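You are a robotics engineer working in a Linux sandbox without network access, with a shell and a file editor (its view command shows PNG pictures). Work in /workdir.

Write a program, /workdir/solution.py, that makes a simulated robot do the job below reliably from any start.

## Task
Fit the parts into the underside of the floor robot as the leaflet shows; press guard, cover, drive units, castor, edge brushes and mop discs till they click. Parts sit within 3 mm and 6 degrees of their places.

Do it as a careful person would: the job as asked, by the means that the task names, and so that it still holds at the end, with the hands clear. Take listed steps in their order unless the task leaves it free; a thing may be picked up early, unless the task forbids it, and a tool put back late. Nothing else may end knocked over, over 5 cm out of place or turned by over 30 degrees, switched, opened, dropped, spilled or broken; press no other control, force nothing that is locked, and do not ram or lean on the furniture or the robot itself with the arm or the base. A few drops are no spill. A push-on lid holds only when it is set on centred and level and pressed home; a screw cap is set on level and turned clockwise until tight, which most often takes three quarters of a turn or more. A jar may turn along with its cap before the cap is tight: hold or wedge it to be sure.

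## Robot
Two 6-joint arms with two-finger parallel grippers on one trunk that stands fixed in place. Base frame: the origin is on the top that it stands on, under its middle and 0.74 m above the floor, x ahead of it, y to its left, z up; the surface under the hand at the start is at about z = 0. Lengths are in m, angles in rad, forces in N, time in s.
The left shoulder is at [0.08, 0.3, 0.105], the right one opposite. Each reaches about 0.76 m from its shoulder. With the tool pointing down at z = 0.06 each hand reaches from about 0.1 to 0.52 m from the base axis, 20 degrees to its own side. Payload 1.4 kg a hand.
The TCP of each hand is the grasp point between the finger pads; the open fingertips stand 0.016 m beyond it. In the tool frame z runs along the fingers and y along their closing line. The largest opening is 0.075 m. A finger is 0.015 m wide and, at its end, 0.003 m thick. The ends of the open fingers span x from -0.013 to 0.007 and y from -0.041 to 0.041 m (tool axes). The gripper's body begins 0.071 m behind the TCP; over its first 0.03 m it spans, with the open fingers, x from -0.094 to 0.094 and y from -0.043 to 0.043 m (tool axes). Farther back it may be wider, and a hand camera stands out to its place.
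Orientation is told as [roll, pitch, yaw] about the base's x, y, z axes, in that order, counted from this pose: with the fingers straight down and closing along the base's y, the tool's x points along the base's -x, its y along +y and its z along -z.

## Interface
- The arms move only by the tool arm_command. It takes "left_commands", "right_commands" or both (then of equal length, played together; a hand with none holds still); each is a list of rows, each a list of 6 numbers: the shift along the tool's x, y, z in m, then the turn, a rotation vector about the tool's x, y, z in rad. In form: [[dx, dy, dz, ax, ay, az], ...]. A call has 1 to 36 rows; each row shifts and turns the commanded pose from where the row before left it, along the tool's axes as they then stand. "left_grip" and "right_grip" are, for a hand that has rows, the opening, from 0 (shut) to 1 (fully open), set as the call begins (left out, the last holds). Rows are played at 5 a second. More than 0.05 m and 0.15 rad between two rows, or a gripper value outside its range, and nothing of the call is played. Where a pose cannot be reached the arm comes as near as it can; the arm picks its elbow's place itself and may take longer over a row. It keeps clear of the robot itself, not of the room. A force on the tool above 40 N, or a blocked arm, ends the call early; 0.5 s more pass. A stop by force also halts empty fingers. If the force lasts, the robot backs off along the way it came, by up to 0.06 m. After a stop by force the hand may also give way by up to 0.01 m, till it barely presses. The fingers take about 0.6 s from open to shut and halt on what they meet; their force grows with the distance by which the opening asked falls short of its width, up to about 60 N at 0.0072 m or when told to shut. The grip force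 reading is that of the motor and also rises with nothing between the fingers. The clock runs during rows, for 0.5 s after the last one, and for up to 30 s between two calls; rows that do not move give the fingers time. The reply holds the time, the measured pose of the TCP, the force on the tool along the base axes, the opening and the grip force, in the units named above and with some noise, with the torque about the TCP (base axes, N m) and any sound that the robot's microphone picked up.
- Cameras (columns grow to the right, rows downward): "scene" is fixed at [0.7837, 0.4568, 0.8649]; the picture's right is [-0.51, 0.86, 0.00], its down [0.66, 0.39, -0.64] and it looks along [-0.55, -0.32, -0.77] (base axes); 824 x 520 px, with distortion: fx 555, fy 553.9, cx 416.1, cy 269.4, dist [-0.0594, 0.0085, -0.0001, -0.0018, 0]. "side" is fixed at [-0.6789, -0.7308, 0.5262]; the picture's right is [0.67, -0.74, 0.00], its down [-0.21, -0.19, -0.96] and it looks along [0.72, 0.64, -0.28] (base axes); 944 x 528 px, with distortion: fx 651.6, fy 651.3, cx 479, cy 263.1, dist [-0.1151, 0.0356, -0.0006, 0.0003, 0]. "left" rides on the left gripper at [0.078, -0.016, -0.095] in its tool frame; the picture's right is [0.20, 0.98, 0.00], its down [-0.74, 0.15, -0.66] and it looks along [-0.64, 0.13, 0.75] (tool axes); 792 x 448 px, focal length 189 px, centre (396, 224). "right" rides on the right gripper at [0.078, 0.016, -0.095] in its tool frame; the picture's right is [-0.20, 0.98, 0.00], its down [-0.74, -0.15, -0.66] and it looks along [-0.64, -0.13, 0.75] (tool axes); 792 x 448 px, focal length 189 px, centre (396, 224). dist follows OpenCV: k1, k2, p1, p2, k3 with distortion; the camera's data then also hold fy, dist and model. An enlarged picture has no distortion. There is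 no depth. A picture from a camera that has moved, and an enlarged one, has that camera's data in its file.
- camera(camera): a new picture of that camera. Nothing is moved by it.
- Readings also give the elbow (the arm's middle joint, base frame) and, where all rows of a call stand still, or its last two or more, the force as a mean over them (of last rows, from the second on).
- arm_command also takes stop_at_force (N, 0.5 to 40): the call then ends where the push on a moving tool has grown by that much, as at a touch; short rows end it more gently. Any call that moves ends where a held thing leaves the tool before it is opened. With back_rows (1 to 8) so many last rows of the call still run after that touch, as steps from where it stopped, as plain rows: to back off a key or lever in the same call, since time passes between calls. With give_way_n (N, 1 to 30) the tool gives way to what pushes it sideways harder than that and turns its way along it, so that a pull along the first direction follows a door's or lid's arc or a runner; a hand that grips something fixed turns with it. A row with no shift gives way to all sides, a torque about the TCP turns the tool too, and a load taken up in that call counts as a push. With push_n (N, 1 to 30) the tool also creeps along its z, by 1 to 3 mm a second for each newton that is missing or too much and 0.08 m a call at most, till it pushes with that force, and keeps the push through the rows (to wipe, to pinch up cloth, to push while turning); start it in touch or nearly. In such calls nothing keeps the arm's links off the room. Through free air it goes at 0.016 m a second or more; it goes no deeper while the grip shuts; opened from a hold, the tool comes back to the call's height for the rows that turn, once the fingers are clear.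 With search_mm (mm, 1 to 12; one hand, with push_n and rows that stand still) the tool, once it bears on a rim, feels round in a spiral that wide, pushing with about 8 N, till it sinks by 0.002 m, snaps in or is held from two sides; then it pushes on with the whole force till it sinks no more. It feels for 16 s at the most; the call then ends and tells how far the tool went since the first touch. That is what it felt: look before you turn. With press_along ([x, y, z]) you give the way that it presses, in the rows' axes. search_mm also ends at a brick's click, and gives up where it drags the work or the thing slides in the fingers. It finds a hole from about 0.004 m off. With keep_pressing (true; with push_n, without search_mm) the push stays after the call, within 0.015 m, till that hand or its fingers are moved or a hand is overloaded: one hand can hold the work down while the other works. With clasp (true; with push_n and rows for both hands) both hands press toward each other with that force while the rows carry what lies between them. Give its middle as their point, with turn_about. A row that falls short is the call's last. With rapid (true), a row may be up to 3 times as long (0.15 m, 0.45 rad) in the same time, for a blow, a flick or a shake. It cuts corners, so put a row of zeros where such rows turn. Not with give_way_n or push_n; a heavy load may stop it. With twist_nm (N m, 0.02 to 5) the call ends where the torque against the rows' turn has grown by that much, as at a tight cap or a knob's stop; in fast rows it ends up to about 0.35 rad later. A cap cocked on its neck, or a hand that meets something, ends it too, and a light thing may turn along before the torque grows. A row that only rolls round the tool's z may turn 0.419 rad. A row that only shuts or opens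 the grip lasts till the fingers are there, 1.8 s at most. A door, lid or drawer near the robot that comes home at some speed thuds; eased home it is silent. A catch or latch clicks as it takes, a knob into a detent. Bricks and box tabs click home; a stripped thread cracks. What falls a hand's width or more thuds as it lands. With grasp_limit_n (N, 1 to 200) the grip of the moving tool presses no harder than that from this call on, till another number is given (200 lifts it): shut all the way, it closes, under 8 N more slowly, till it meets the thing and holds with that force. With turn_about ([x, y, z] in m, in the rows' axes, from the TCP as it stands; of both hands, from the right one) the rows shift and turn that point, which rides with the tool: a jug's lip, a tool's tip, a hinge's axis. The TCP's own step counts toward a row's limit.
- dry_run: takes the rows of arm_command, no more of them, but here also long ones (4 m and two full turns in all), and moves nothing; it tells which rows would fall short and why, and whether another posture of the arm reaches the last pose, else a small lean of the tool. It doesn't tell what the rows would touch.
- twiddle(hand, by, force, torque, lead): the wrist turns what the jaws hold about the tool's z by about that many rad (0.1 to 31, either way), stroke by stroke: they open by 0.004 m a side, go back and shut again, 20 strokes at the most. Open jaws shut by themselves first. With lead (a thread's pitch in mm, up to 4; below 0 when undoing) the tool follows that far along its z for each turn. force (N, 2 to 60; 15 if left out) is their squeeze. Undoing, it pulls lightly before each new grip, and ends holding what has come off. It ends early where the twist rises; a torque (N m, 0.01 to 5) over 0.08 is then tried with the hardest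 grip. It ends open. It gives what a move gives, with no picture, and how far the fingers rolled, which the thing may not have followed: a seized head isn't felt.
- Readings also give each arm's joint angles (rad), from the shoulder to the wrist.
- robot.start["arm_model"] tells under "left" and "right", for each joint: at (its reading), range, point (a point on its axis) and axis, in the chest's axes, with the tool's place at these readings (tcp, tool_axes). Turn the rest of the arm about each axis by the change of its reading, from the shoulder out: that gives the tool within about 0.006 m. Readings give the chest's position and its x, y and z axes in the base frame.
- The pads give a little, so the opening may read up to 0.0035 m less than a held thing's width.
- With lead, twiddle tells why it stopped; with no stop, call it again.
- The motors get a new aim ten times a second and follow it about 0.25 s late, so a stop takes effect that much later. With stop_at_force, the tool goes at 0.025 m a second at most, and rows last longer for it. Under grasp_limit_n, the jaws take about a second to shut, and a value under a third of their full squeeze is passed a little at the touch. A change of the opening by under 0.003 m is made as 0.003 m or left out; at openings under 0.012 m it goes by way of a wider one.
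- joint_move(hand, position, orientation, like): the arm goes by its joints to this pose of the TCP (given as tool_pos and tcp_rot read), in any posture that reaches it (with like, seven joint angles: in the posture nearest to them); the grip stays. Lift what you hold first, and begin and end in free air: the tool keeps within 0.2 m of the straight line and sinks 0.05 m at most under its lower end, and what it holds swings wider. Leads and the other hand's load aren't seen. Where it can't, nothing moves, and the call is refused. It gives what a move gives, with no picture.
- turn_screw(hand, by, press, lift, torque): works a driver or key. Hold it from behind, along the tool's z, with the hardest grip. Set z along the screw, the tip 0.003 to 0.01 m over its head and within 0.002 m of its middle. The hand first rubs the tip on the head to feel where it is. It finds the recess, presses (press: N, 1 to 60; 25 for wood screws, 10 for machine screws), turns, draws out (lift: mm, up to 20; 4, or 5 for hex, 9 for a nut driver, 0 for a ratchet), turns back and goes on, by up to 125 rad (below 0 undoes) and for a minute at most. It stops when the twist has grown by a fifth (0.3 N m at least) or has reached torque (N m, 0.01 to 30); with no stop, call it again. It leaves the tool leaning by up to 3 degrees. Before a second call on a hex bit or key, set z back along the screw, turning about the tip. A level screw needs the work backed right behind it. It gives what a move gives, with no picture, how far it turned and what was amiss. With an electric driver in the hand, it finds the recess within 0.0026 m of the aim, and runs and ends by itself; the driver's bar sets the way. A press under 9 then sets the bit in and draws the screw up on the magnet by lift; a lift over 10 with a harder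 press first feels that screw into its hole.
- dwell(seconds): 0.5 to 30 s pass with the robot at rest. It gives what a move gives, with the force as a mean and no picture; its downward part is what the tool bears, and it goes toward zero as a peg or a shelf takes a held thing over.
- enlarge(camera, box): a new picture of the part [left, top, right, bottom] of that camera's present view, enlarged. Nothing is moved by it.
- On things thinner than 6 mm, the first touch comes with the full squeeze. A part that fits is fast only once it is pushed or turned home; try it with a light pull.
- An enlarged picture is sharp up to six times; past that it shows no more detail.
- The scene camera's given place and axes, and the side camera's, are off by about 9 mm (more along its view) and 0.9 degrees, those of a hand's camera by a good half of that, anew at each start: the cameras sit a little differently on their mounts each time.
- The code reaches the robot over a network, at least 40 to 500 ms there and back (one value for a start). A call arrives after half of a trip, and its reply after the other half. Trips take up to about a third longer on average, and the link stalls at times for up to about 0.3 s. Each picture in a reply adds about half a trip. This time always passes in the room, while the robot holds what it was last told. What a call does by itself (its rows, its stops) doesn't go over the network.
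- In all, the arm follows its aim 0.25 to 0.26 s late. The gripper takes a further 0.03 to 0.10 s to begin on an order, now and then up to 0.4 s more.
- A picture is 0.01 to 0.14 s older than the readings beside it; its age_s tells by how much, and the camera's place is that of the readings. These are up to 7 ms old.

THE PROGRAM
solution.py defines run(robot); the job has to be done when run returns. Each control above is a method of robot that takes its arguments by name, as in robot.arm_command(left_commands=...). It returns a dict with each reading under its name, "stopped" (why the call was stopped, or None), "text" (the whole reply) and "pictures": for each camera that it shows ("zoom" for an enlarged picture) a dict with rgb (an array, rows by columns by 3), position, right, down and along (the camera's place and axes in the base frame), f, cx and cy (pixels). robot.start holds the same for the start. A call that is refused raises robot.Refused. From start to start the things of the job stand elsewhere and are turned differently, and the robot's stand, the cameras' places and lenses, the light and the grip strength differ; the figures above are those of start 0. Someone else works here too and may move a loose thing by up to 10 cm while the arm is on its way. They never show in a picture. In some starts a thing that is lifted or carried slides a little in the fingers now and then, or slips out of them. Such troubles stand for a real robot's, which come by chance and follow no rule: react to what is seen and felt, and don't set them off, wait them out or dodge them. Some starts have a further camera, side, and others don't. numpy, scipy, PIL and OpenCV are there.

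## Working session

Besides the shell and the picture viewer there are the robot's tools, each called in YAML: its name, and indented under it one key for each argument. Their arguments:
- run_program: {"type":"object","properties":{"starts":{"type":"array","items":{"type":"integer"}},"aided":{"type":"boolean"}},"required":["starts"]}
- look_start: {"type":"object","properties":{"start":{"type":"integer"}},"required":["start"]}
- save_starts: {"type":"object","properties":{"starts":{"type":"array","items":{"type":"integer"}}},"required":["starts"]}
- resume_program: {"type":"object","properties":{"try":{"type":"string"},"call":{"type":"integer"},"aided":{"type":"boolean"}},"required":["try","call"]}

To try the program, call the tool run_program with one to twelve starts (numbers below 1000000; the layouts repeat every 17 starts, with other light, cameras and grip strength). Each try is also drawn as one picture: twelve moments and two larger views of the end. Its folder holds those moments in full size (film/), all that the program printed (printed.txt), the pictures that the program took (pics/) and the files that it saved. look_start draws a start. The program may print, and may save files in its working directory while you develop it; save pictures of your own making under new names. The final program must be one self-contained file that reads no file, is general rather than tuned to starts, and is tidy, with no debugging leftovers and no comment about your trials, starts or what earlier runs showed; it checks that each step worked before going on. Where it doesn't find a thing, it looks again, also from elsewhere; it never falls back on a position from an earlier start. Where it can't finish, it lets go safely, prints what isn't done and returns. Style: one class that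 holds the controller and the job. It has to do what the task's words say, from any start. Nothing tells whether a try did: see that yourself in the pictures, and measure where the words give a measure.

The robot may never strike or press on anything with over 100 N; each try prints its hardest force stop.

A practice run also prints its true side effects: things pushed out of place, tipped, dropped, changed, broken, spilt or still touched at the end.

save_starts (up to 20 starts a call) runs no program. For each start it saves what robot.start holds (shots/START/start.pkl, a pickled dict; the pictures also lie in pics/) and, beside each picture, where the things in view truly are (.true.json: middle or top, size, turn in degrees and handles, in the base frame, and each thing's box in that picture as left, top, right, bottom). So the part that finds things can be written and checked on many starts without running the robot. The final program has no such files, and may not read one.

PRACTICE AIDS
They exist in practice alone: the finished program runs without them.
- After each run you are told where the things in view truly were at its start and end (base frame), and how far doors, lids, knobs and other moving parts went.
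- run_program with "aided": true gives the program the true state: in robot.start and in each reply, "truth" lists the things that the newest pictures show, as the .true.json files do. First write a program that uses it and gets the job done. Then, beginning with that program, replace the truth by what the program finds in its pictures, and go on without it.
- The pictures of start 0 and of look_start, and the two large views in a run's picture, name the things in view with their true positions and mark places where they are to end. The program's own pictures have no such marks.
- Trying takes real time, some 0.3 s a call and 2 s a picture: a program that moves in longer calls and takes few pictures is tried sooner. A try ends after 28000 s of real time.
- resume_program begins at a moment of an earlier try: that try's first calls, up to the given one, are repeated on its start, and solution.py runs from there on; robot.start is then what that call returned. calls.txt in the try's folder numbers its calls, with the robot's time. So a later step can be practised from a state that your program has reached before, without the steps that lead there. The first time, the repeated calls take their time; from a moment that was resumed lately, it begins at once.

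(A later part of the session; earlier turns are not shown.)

```bash
cd /workdir/runs/018_start0; sed -n '/checkpoint prep/,$p' log.txt | grep -v enlarge | grep -vE "^[0-9]+ arm_command [a-z_]+=([3-9]|[1-3][0-9]) z [0-9.]+ F \[[^]]*\] op [0-9.]+ [0-9.]+ +$" | cut -c1-170 | grep -v "deck q"
```

```text
checkpoint prep 56
cal [0.62 0.87 0.5  4.62 3.73 3.49]
cal [1.27 0.6  1.28 2.41 2.01 4.45]
===== brush roller
59 arm_command left_commands=4 left_grip=0.653 z 87.3 F [-2.8, 0.7, 0.3] op 0.049 0.2  
    part q 0.55 c 0.49 e 0.79 s 0.72 n 270 moved [-1.6  0.1 -1.8  0.5 -0.6 -0.7]
    part q 0.58 c 0.53 e 0.80 s 0.71 n 269 moved [ 0.4 -0.4 -0.2 -0.2 -0.1 -0. ]
66 arm_command left_commands=4 grasp_limit_n=35 left_grip=0.0 z 38.7 F [-0.5, -0.3, 2.9] op 0.0293 35.6  
    part q 0.50 c 0.38 e 0.80 s 0.70 n 203 moved [-0.6  0.2 -0.3 -0.3  1.   0.1]
    part q 0.54 c 0.48 e 0.78 s 0.69 n 204 moved [ 0.   0.1  0.5 -0.5  0.2  0.2]
      miss [  0.5  -3.7 -16.3   0.2  -0.3  -0.6] held [-2.5 -0.4 27. ]
    part q 0.56 c 0.46 e 0.83 s 0.70 n 202 moved [-0.   0.1 -0.1  0.4 -0.  -0.2]
      miss [-1.5 -0.2 -0.6 -0.5  0.   0.3] held [-2.7 -0.5 27. ]
    part q 0.52 c 0.42 e 0.80 s 0.69 n 202 moved [-0.   0.  -0.3  0.2 -0.1 -0.1]
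      miss [ 0.8  0.9  1.3 -0.2  0.1  0.4] held [-2.9 -0.5 27.2]
      down [-0.5  0.7 -0.9  0.1 -0.   0. ] release 5.9
checkpoint down0 89
90 arm_command left_commands=4 left_grip=0.511 z 89.7 F [-0.1, -0.4, 0.8] op 0.0382 0.1  
    part q 0.59 c 0.56 e 0.79 s 0.71 n 189 moved [-0.7  0.3  0.2 -0.2  0.8 -0.1]
===== roller guard
96 arm_command left_commands=4 left_grip=0.893 z 78.0 F [0.6, 0.4, 1.0] op 0.0673 0.0  
    part q 0.80 c 0.72 e 0.95 s 0.91 n 248 moved [-2.7  2.7 -0.   0.5  0.4  0. ]
    part q 0.81 c 0.73 e 0.95 s 0.91 n 248 moved [-0.2 -0.4 -0.4 -0.1  0.3  0.1]
101 arm_command left_commands=4 grasp_limit_n=35 left_grip=0.0 z 29.6 F [-0.3, -0.2, -0.3] op 0.0481 35.4  
    part q 0.73 c 0.62 e 0.93 s 0.87 n 208 moved [-0.2 -0.1 -0.1 -0.1 -0.4 -0. ]
    part q 0.71 c 0.60 e 0.92 s 0.88 n 208 moved [-0.1 -0.   0.  -0.1 -0.8  0. ]
      miss [ -0.7  -3.3 -15.6  -0.7   1.    0. ] held [-2.1 -0.4 18.1]
    part q 0.74 c 0.61 e 0.95 s 0.90 n 208 moved [ 0.  -0.   0.1  0.  -0.1  0. ]
      miss [-0.3  0.3  0.2  0.3  0.4  0.3] held [-2.  -0.4 18. ]
      down [ 0.7  0.   1.  -0.3 -0.4  0. ] release 1.2
checkpoint down1 117
118 arm_command left_commands=2 z 93.0 F [0.2, 1.2, 4.2] op 0.0481 35.5  
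      press 3 [ 0.1 -0.2  0. ] False
119 arm_command left_commands=2 z 92.5 F [0.1, 0.2, 9.0] op 0.0481 35.3  
      press 6 [ 0.1 -0.4 -0.4] False
120 arm_command left_commands=2 z 92.3 F [0.1, 0.4, 12.1] op 0.0481 35.6  
      press 9 [-0.  -0.4 -0.6] False
121 arm_command left_commands=2 z 92.1 F [0.1, 1.5, 12.5] op 0.0481 35.3  
      press 12 [-0.  -0.4 -0.8] False
122 arm_command left_commands=2 z 91.1 F [1.3, 2.2, 15.4] op 0.0481 35.0  heard: snap
      press 15 [-0.6 -1.  -1.7] False
123 arm_command left_commands=2 z 91.0 F [0.6, 3.0, 15.7] op 0.0481 35.3  
      press 18 [-0.7 -1.4 -1.8] False
124 arm_command left_commands=2 z 90.8 F [1.1, 3.2, 17.0] op 0.0481 35.0  
      press 21 [-0.9 -1.3 -2. ] False
125 arm_command left_commands=2 z 90.6 F [0.9, 4.8, 18.0] op 0.0481 35.0  
      press 24 [-0.9 -1.3 -2.2] False
126 arm_command left_commands=2 z 90.5 F [-0.2, 4.8, 20.2] op 0.0481 34.7  
      press 27 [-0.6 -1.1 -2.2] False
127 arm_command left_commands=2 z 90.4 F [-0.1, 4.7, 21.7] op 0.0481 35.8  
      press 30 [-0.6 -1.1 -2.3] False
128 arm_command left_commands=2 z 90.1 F [-1.1, 6.0, 23.1] op 0.0481 35.6  
      press 33 [-0.7 -1.2 -2.5] False
129 arm_command left_commands=2 z 89.4 F [-1.5, 7.1, 24.8] op 0.0481 35.6  
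      press 36 [-1.4 -1.1 -3.3] False
130 arm_command left_commands=2 z 87.5 F [-0.7, 7.1, 25.1] op 0.0481 35.5  
      press 39 [-2.1 -1.  -5.2] False
131 arm_command left_commands=2 z 85.9 F [-1.7, 8.8, 26.2] op 0.0481 35.9  
      press 42 [-2.4 -1.  -6.8] False
132 arm_command left_commands=2 z 85.4 F [-1.6, 8.9, 27.4] op 0.0481 35.9  
      press 45 [-2.6 -1.  -7.3] False
134 arm_command left_commands=4 left_grip=0.761 z 90.6 F [0.2, -1.1, 1.0] op 0.0571 0.1  
    part q 0.77 c 0.72 e 0.91 s 0.89 n 248 moved [ 0.1 -1.2  1.2 -0.1 -0.3 -0. ]
===== battery
141 arm_command left_commands=4 left_grip=0.733 z 94.5 F [0.5, -0.6, 0.8] op 0.0541 0.1  
    part q 0.59 c 0.40 e 0.93 s 0.79 n 141 moved [-3.8  0.4 -0.4 -0.   1.6 -0.4]
    part q 0.57 c 0.37 e 0.94 s 0.76 n 141 moved [-0.  -1.1  0.2  0.2  0.2 -0. ]
150 arm_command left_commands=4 grasp_limit_n=35 left_grip=0.0 z 47.8 F [1.3, 0.8, -0.3] op 0.0364 35.1  
    part q 0.58 c 0.39 e 0.93 s 0.78 n 90 moved [ 0.9 -0.3  0.3 -0.1 -0.2 -0.1]
    part q 0.47 c 0.27 e 0.92 s 0.76 n 90 moved [ 0.1 -0.1 -0.2  0.8 -0.5 -0.4]
      miss [  0.7  -6.4 -18.2  -1.2   0.2   0.1] held [-5.2 -0.4 31. ]
    part q 0.47 c 0.26 e 0.91 s 0.75 n 91 moved [ 0.  -0.  -0.1  0.  -0.1 -0.1]
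      miss [ 0.4 -0.7  0.7 -0.2 -0.2  0. ] held [-5.2 -0.4 31.1]
      down [-2.   0.3 10.7 -0.4  0.   0.1] release 11.8
checkpoint down2 165
166 arm_command left_commands=4 left_grip=0.608 z 93.0 F [0.5, 1.4, 3.0] op 0.0457 1.4  
    part q 0.35 c 0.44 e 0.53 s 0.47 n 81 moved [-3.8 -0.   0.4 -0.1 -0.8 -0. ]
===== battery cover
171 arm_command left_commands=4 left_grip=0.853 z 76.4 F [0.6, 1.2, 0.6] op 0.0634 0.0  
    part q 0.66 c 0.56 e 0.88 s 0.78 n 107 moved [-4.4  1.2 -2.5 -1.  -0.9  0.6]
    part q 0.52 c 0.33 e 0.90 s 0.72 n 107 moved [ 1.6 -0.6  1.1  0.8  0.9 -0.3]
180 arm_command left_commands=4 grasp_limit_n=35 left_grip=0.0 z 30.8 F [1.3, -0.2, -0.9] op 0.0454 32.9  
    part q 0.43 c 0.26 e 0.85 s 0.72 n 82 moved [-0.5  0.8 -0.  -0.2 -0.6  0.3]
    part q 0.48 c 0.27 e 0.92 s 0.78 n 82 moved [ 0.2 -1.8  0.4  2.7 -0.5 -0.3]
      miss [ -1.4  -1.6 -20.6  -2.7   1.   -0.1] held [-1.9  0.2 20.5]
    part q 0.49 c 0.31 e 0.88 s 0.75 n 82 moved [ 0.   0.  -0.1  2.4 -0.2 -0. ]
      miss [-0.7  1.5 -8.1 -1.7  1.   0.3] held [-2.3  0.1 20.6]
    part q 0.52 c 0.33 e 0.92 s 0.82 n 80 moved [-0.1  0.9 -0.9  2.2  0.5  0.1]
      miss [-1.4  0.9 -7.4 -1.3  0.5  0.1] held [-3.6  0.3 21.1]
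      down [ 2.5 -3.2 18.8 -2.  -1.3  0.3] release 0.0
checkpoint down3 203
204 arm_command left_commands=2 z 112.0 F [-0.9, 1.8, 7.4] op 0.0454 32.7  
      press 3 [0.2 0.6 0.9] False
205 arm_command left_commands=2 z 112.0 F [1.3, 1.1, 8.4] op 0.0454 33.0  
      press 6 [0.2 0.3 1. ] False
206 arm_command left_commands=2 z 111.9 F [0.6, 1.9, 10.7] op 0.0454 33.0  
      press 9 [0.4 0.1 0.9] False
207 arm_command left_commands=2 z 111.8 F [0.3, 1.8, 10.5] op 0.0454 33.4  
      press 12 [0.6 0.1 0.9] False
208 arm_command left_commands=2 z 111.4 F [-0.3, 2.3, 11.9] op 0.0454 33.2  
      press 15 [0.8 0.  0.5] False
209 arm_command left_commands=2 z 111.1 F [0.8, 3.6, 12.9] op 0.0454 32.9  
      press 18 [0.9 0.2 0.2] False
210 arm_command left_commands=2 z 111.0 F [-0.5, 4.5, 14.2] op 0.0454 32.1  
      press 21 [1.  0.1 0.2] False
211 arm_command left_commands=2 z 110.8 F [-1.9, 4.5, 14.3] op 0.0454 33.2  
      press 24 [1.1 0.3 0. ] False
212 arm_command left_commands=2 z 110.5 F [-2.1, 5.0, 15.5] op 0.0454 32.3  
      press 27 [ 1.2  0.1 -0.3] False
213 arm_command left_commands=2 z 110.2 F [-1.6, 5.4, 18.0] op 0.0454 32.9  
      press 30 [ 1.5  0.3 -0.5] False
214 arm_command left_commands=2 z 110.0 F [-2.5, 6.1, 17.7] op 0.0454 32.9  
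      press 33 [ 1.6  0.4 -0.7] False
215 arm_command left_commands=2 z 110.1 F [-1.9, 6.8, 19.6] op 0.0454 32.6  
      press 36 [ 1.8  0.5 -0.6] False
216 arm_command left_commands=2 z 109.9 F [-3.5, 7.7, 19.7] op 0.0454 32.7  
      press 39 [ 1.9  0.5 -0.7] False
217 arm_command left_commands=2 z 109.8 F [-3.1, 6.0, 21.3] op 0.0454 32.3  
      press 42 [ 2.   0.5 -0.8] False
218 arm_command left_commands=2 z 109.6 F [-3.8, 8.7, 23.3] op 0.0454 33.0  
      press 45 [ 2.2  0.6 -0.9] False
220 arm_command left_commands=4 left_grip=0.725 z 111.9 F [-0.1, -0.7, 0.4] op 0.0544 0.1  
    part q 0.43 c 0.68 e 0.53 s 0.36 n 84 moved [ 0.8 -2.3 -1.4 -0.9 -0.2  0.2]
===== edge brush
225 arm_command left_commands=4 left_grip=0.56 z 79.9 F [1.3, 0.7, 1.3] op 0.0424 0.0  
    part q 0.69 c 0.63 e 0.88 s 0.72 n 109 moved [ 5.4  1.3 -0.8  0.7  0.7  0. ]
    part q 0.75 c 0.67 e 0.91 s 0.76 n 105 moved [ 1.6 -1.2 -0.3 -0.2  0.   0. ]
236 arm_command left_commands=4 grasp_limit_n=35 left_grip=0.0 z 36.4 F [-1.0, 1.0, 3.5] op 0.0225 35.8  
    part q 0.59 c 0.47 e 0.86 s 0.74 n 67 moved [-0.  -0.8 -0.3 -0.3 -0.   0. ]
    part q 0.69 c 0.65 e 0.86 s 0.71 n 67 moved [-0.1 -0.   0.1  0.   0.  -0. ]
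      miss [ -1.6  -4.8 -12.5   0.3  -0.3  -0.4] held [ 2.6 -0.2 25.3]
    part q 0.69 c 0.69 e 0.83 s 0.71 n 67 moved [-0.1 -0.   0.1 -0.   0.1  0. ]
      miss [ 1.1 -0.4 -1.1  0.2 -0.1 -0.1] held [ 2.7 -0.2 25.2]
    part q 0.69 c 0.65 e 0.86 s 0.71 n 67 moved [ 0.  0. -0.  0. -0. -0.]
      miss [-0.5 -0.4 -0.1  0.1  0.2 -0.1] held [ 2.7 -0.2 25.2]
      down [ 0.2  1.3  0.4 -0.2 -0.2  0.3] release 0.0
checkpoint down8 255
256 arm_command left_commands=2 z 99.1 F [2.0, -0.6, 5.9] op 0.0225 35.0  
      press 3 [ 0.   0.2 -0.1] False
257 arm_command left_commands=2 z 99.0 F [1.7, -0.3, 7.8] op 0.0225 35.3  
      press 6 [-0.1  0.3 -0.1] False
258 arm_command left_commands=2 z 98.8 F [2.1, -0.3, 8.9] op 0.0225 35.6  
      press 9 [ 0.   0.1 -0.3] False
259 arm_command left_commands=2 z 98.4 F [2.7, 0.7, 9.5] op 0.0225 35.4  
      press 12 [ 0.   0.1 -0.6] False
260 arm_command left_commands=2 z 98.3 F [-0.3, -0.6, 11.3] op 0.0225 35.6  
      press 15 [ 0.1  0.1 -0.6] False
261 arm_command left_commands=2 z 98.1 F [0.3, -0.8, 13.3] op 0.0225 35.0  
      press 18 [ 0.2  0.1 -0.8] False
262 arm_command left_commands=2 z 97.8 F [-0.1, -0.9, 14.0] op 0.0225 34.6  
      press 21 [ 0.3  0.2 -1. ] False
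263 arm_command left_commands=2 z 97.4 F [-1.1, -1.7, 15.3] op 0.0225 35.1  
      press 24 [ 0.2  0.3 -1.3] False
264 arm_command left_commands=2 z 97.2 F [-0.8, -1.6, 16.9] op 0.0225 35.0  
      press 27 [ 0.1  0.3 -1.5] False
265 arm_command left_commands=2 z 97.1 F [-1.0, -1.1, 18.2] op 0.0225 35.0  
      press 30 [ 0.2  0.3 -1.6] False
266 arm_command left_commands=2 z 96.9 F [-0.4, 0.0, 18.6] op 0.0225 34.9  
      press 33 [ 0.1  0.2 -1.7] False
267 arm_command left_commands=2 z 96.0 F [-2.6, -1.5, 20.4] op 0.0226 35.2  heard: snap
      press 36 [ 0.   0.1 -2.5] False
268 arm_command left_commands=2 z 96.0 F [-2.9, 0.2, 21.8] op 0.0226 35.1  
      press 39 [ 0.   0.1 -2.5] False
269 arm_command left_commands=2 z 95.8 F [-2.5, -0.6, 22.4] op 0.0226 35.5  
      press 42 [ 0.   0.1 -2.7] False
270 arm_command left_commands=2 z 95.6 F [-2.4, -0.5, 23.0] op 0.0226 35.1  
      press 45 [-0.1  0.  -2.8] False
272 arm_command left_commands=4 left_grip=0.421 z 97.2 F [-0.8, 0.4, 0.0] op 0.0316 0.1  
    part q 0.77 c 0.75 e 0.88 s 0.68 n 90 moved [ 0.6  0.1 -2.   0.3  0.3  0. ]
===== mop disc
278 arm_command left_commands=4 left_grip=1.0 z 70.8 F [1.0, 0.0, 0.7] op 0.075 0.1  
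    part q 0.79 c 0.76 e 0.91 s 0.71 n 176 moved [-2.5 -2.5  3.4 -0.6  0.3  0. ]
    part q 0.77 c 0.73 e 0.90 s 0.70 n 164 moved [ 0.7 -0.4  0.9 -0.2 -0.   0. ]
290 arm_command left_commands=4 grasp_limit_n=35 left_grip=0.0 z 28.2 F [-0.3, 1.5, 0.3] op 0.0554 35.4  
    part q 0.78 c 0.69 e 0.94 s 0.75 n 136 moved [ 1.3 -0.3 -0.6  0.   0.2  0. ]
    part q 0.69 c 0.58 e 0.90 s 0.68 n 136 moved [-0.   0.   0.  -0.1  0.   0. ]
      miss [ -2.7  -2.7 -12.7  -0.9   0.4  -0.2] held [ 1.4 -0.  23.7]
    part q 0.73 c 0.61 e 0.93 s 0.71 n 136 moved [ 0. -0. -0. -0.  0. -0.]
      miss [-0.6 -0.3  0.1  0.2 -0.2 -0.1] held [ 1.4 -0.1 23.8]
      down [ 1.2  0.5  0.9 -0.2 -0.1  0.2] release 0.0
checkpoint down9 303
304 arm_command left_commands=2 z 99.0 F [0.4, -1.3, 6.3] op 0.0554 35.3  
      press 3 [ 0.2  0.1 -0.1] False
305 arm_command left_commands=2 z 98.7 F [-0.6, -2.2, 9.6] op 0.0554 35.3  
      press 6 [ 0.2  0.1 -0.2] False
306 arm_command left_commands=2 z 98.4 F [-0.6, -1.5, 10.7] op 0.0554 35.8  
      press 9 [-0.2  0.3 -0.4] False
307 arm_command left_commands=2 z 98.2 F [-0.8, -0.9, 12.4] op 0.0554 35.6  
      press 12 [-0.2  0.1 -0.6] False
308 arm_command left_commands=2 z 98.0 F [-0.7, 0.0, 14.5] op 0.0554 35.8  
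      press 15 [-0.3 -0.1 -0.7] False
309 arm_command left_commands=2 z 97.7 F [-0.5, -1.2, 16.0] op 0.0554 35.2  
      press 18 [ 0.  -0.3 -1. ] False
310 arm_command left_commands=2 z 96.6 F [-2.6, -0.8, 17.4] op 0.0554 36.0  heard: snap
      press 21 [-0.4 -0.5 -2.1] False
311 arm_command left_commands=2 z 96.4 F [-1.5, -0.9, 18.6] op 0.0554 35.4  
      press 24 [-0.5 -0.6 -2.2] False
312 arm_command left_commands=2 z 96.2 F [-2.3, -0.2, 20.8] op 0.0554 35.0  
      press 27 [-0.5 -0.6 -2.3] False
313 arm_command left_commands=2 z 96.1 F [-3.7, -0.4, 22.0] op 0.0554 35.4  
      press 30 [-0.2 -0.6 -2.4] False
314 arm_command left_commands=2 z 95.7 F [-3.3, 1.0, 24.6] op 0.0554 35.6  
      press 33 [-0.4 -0.5 -2.8] False
315 arm_command left_commands=2 z 93.3 F [-3.3, 0.1, 24.3] op 0.0554 35.2  
      press 36 [-0.7 -0.1 -5.2] False
316 arm_command left_commands=2 z 92.3 F [-4.3, 0.5, 26.0] op 0.0554 35.1  
      press 39 [-1.   0.1 -6.1] False
317 arm_command left_commands=2 z 91.5 F [-5.7, 1.3, 28.6] op 0.0554 35.8  
      press 42 [-1.5  0.5 -6.9] False
318 arm_command left_commands=2 z 91.4 F [-4.4, 2.6, 30.2] op 0.0554 34.6  
      press 45 [-1.5  0.4 -7. ] False
320 arm_command left_commands=4 left_grip=0.859 z 96.3 F [-0.6, -0.1, 1.4] op 0.0643 0.1  
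    part q 0.82 c 0.73 e 0.96 s 0.73 n 166 moved [ 0.9 -1.3  1.  -0.6  0.  -0. ]
```

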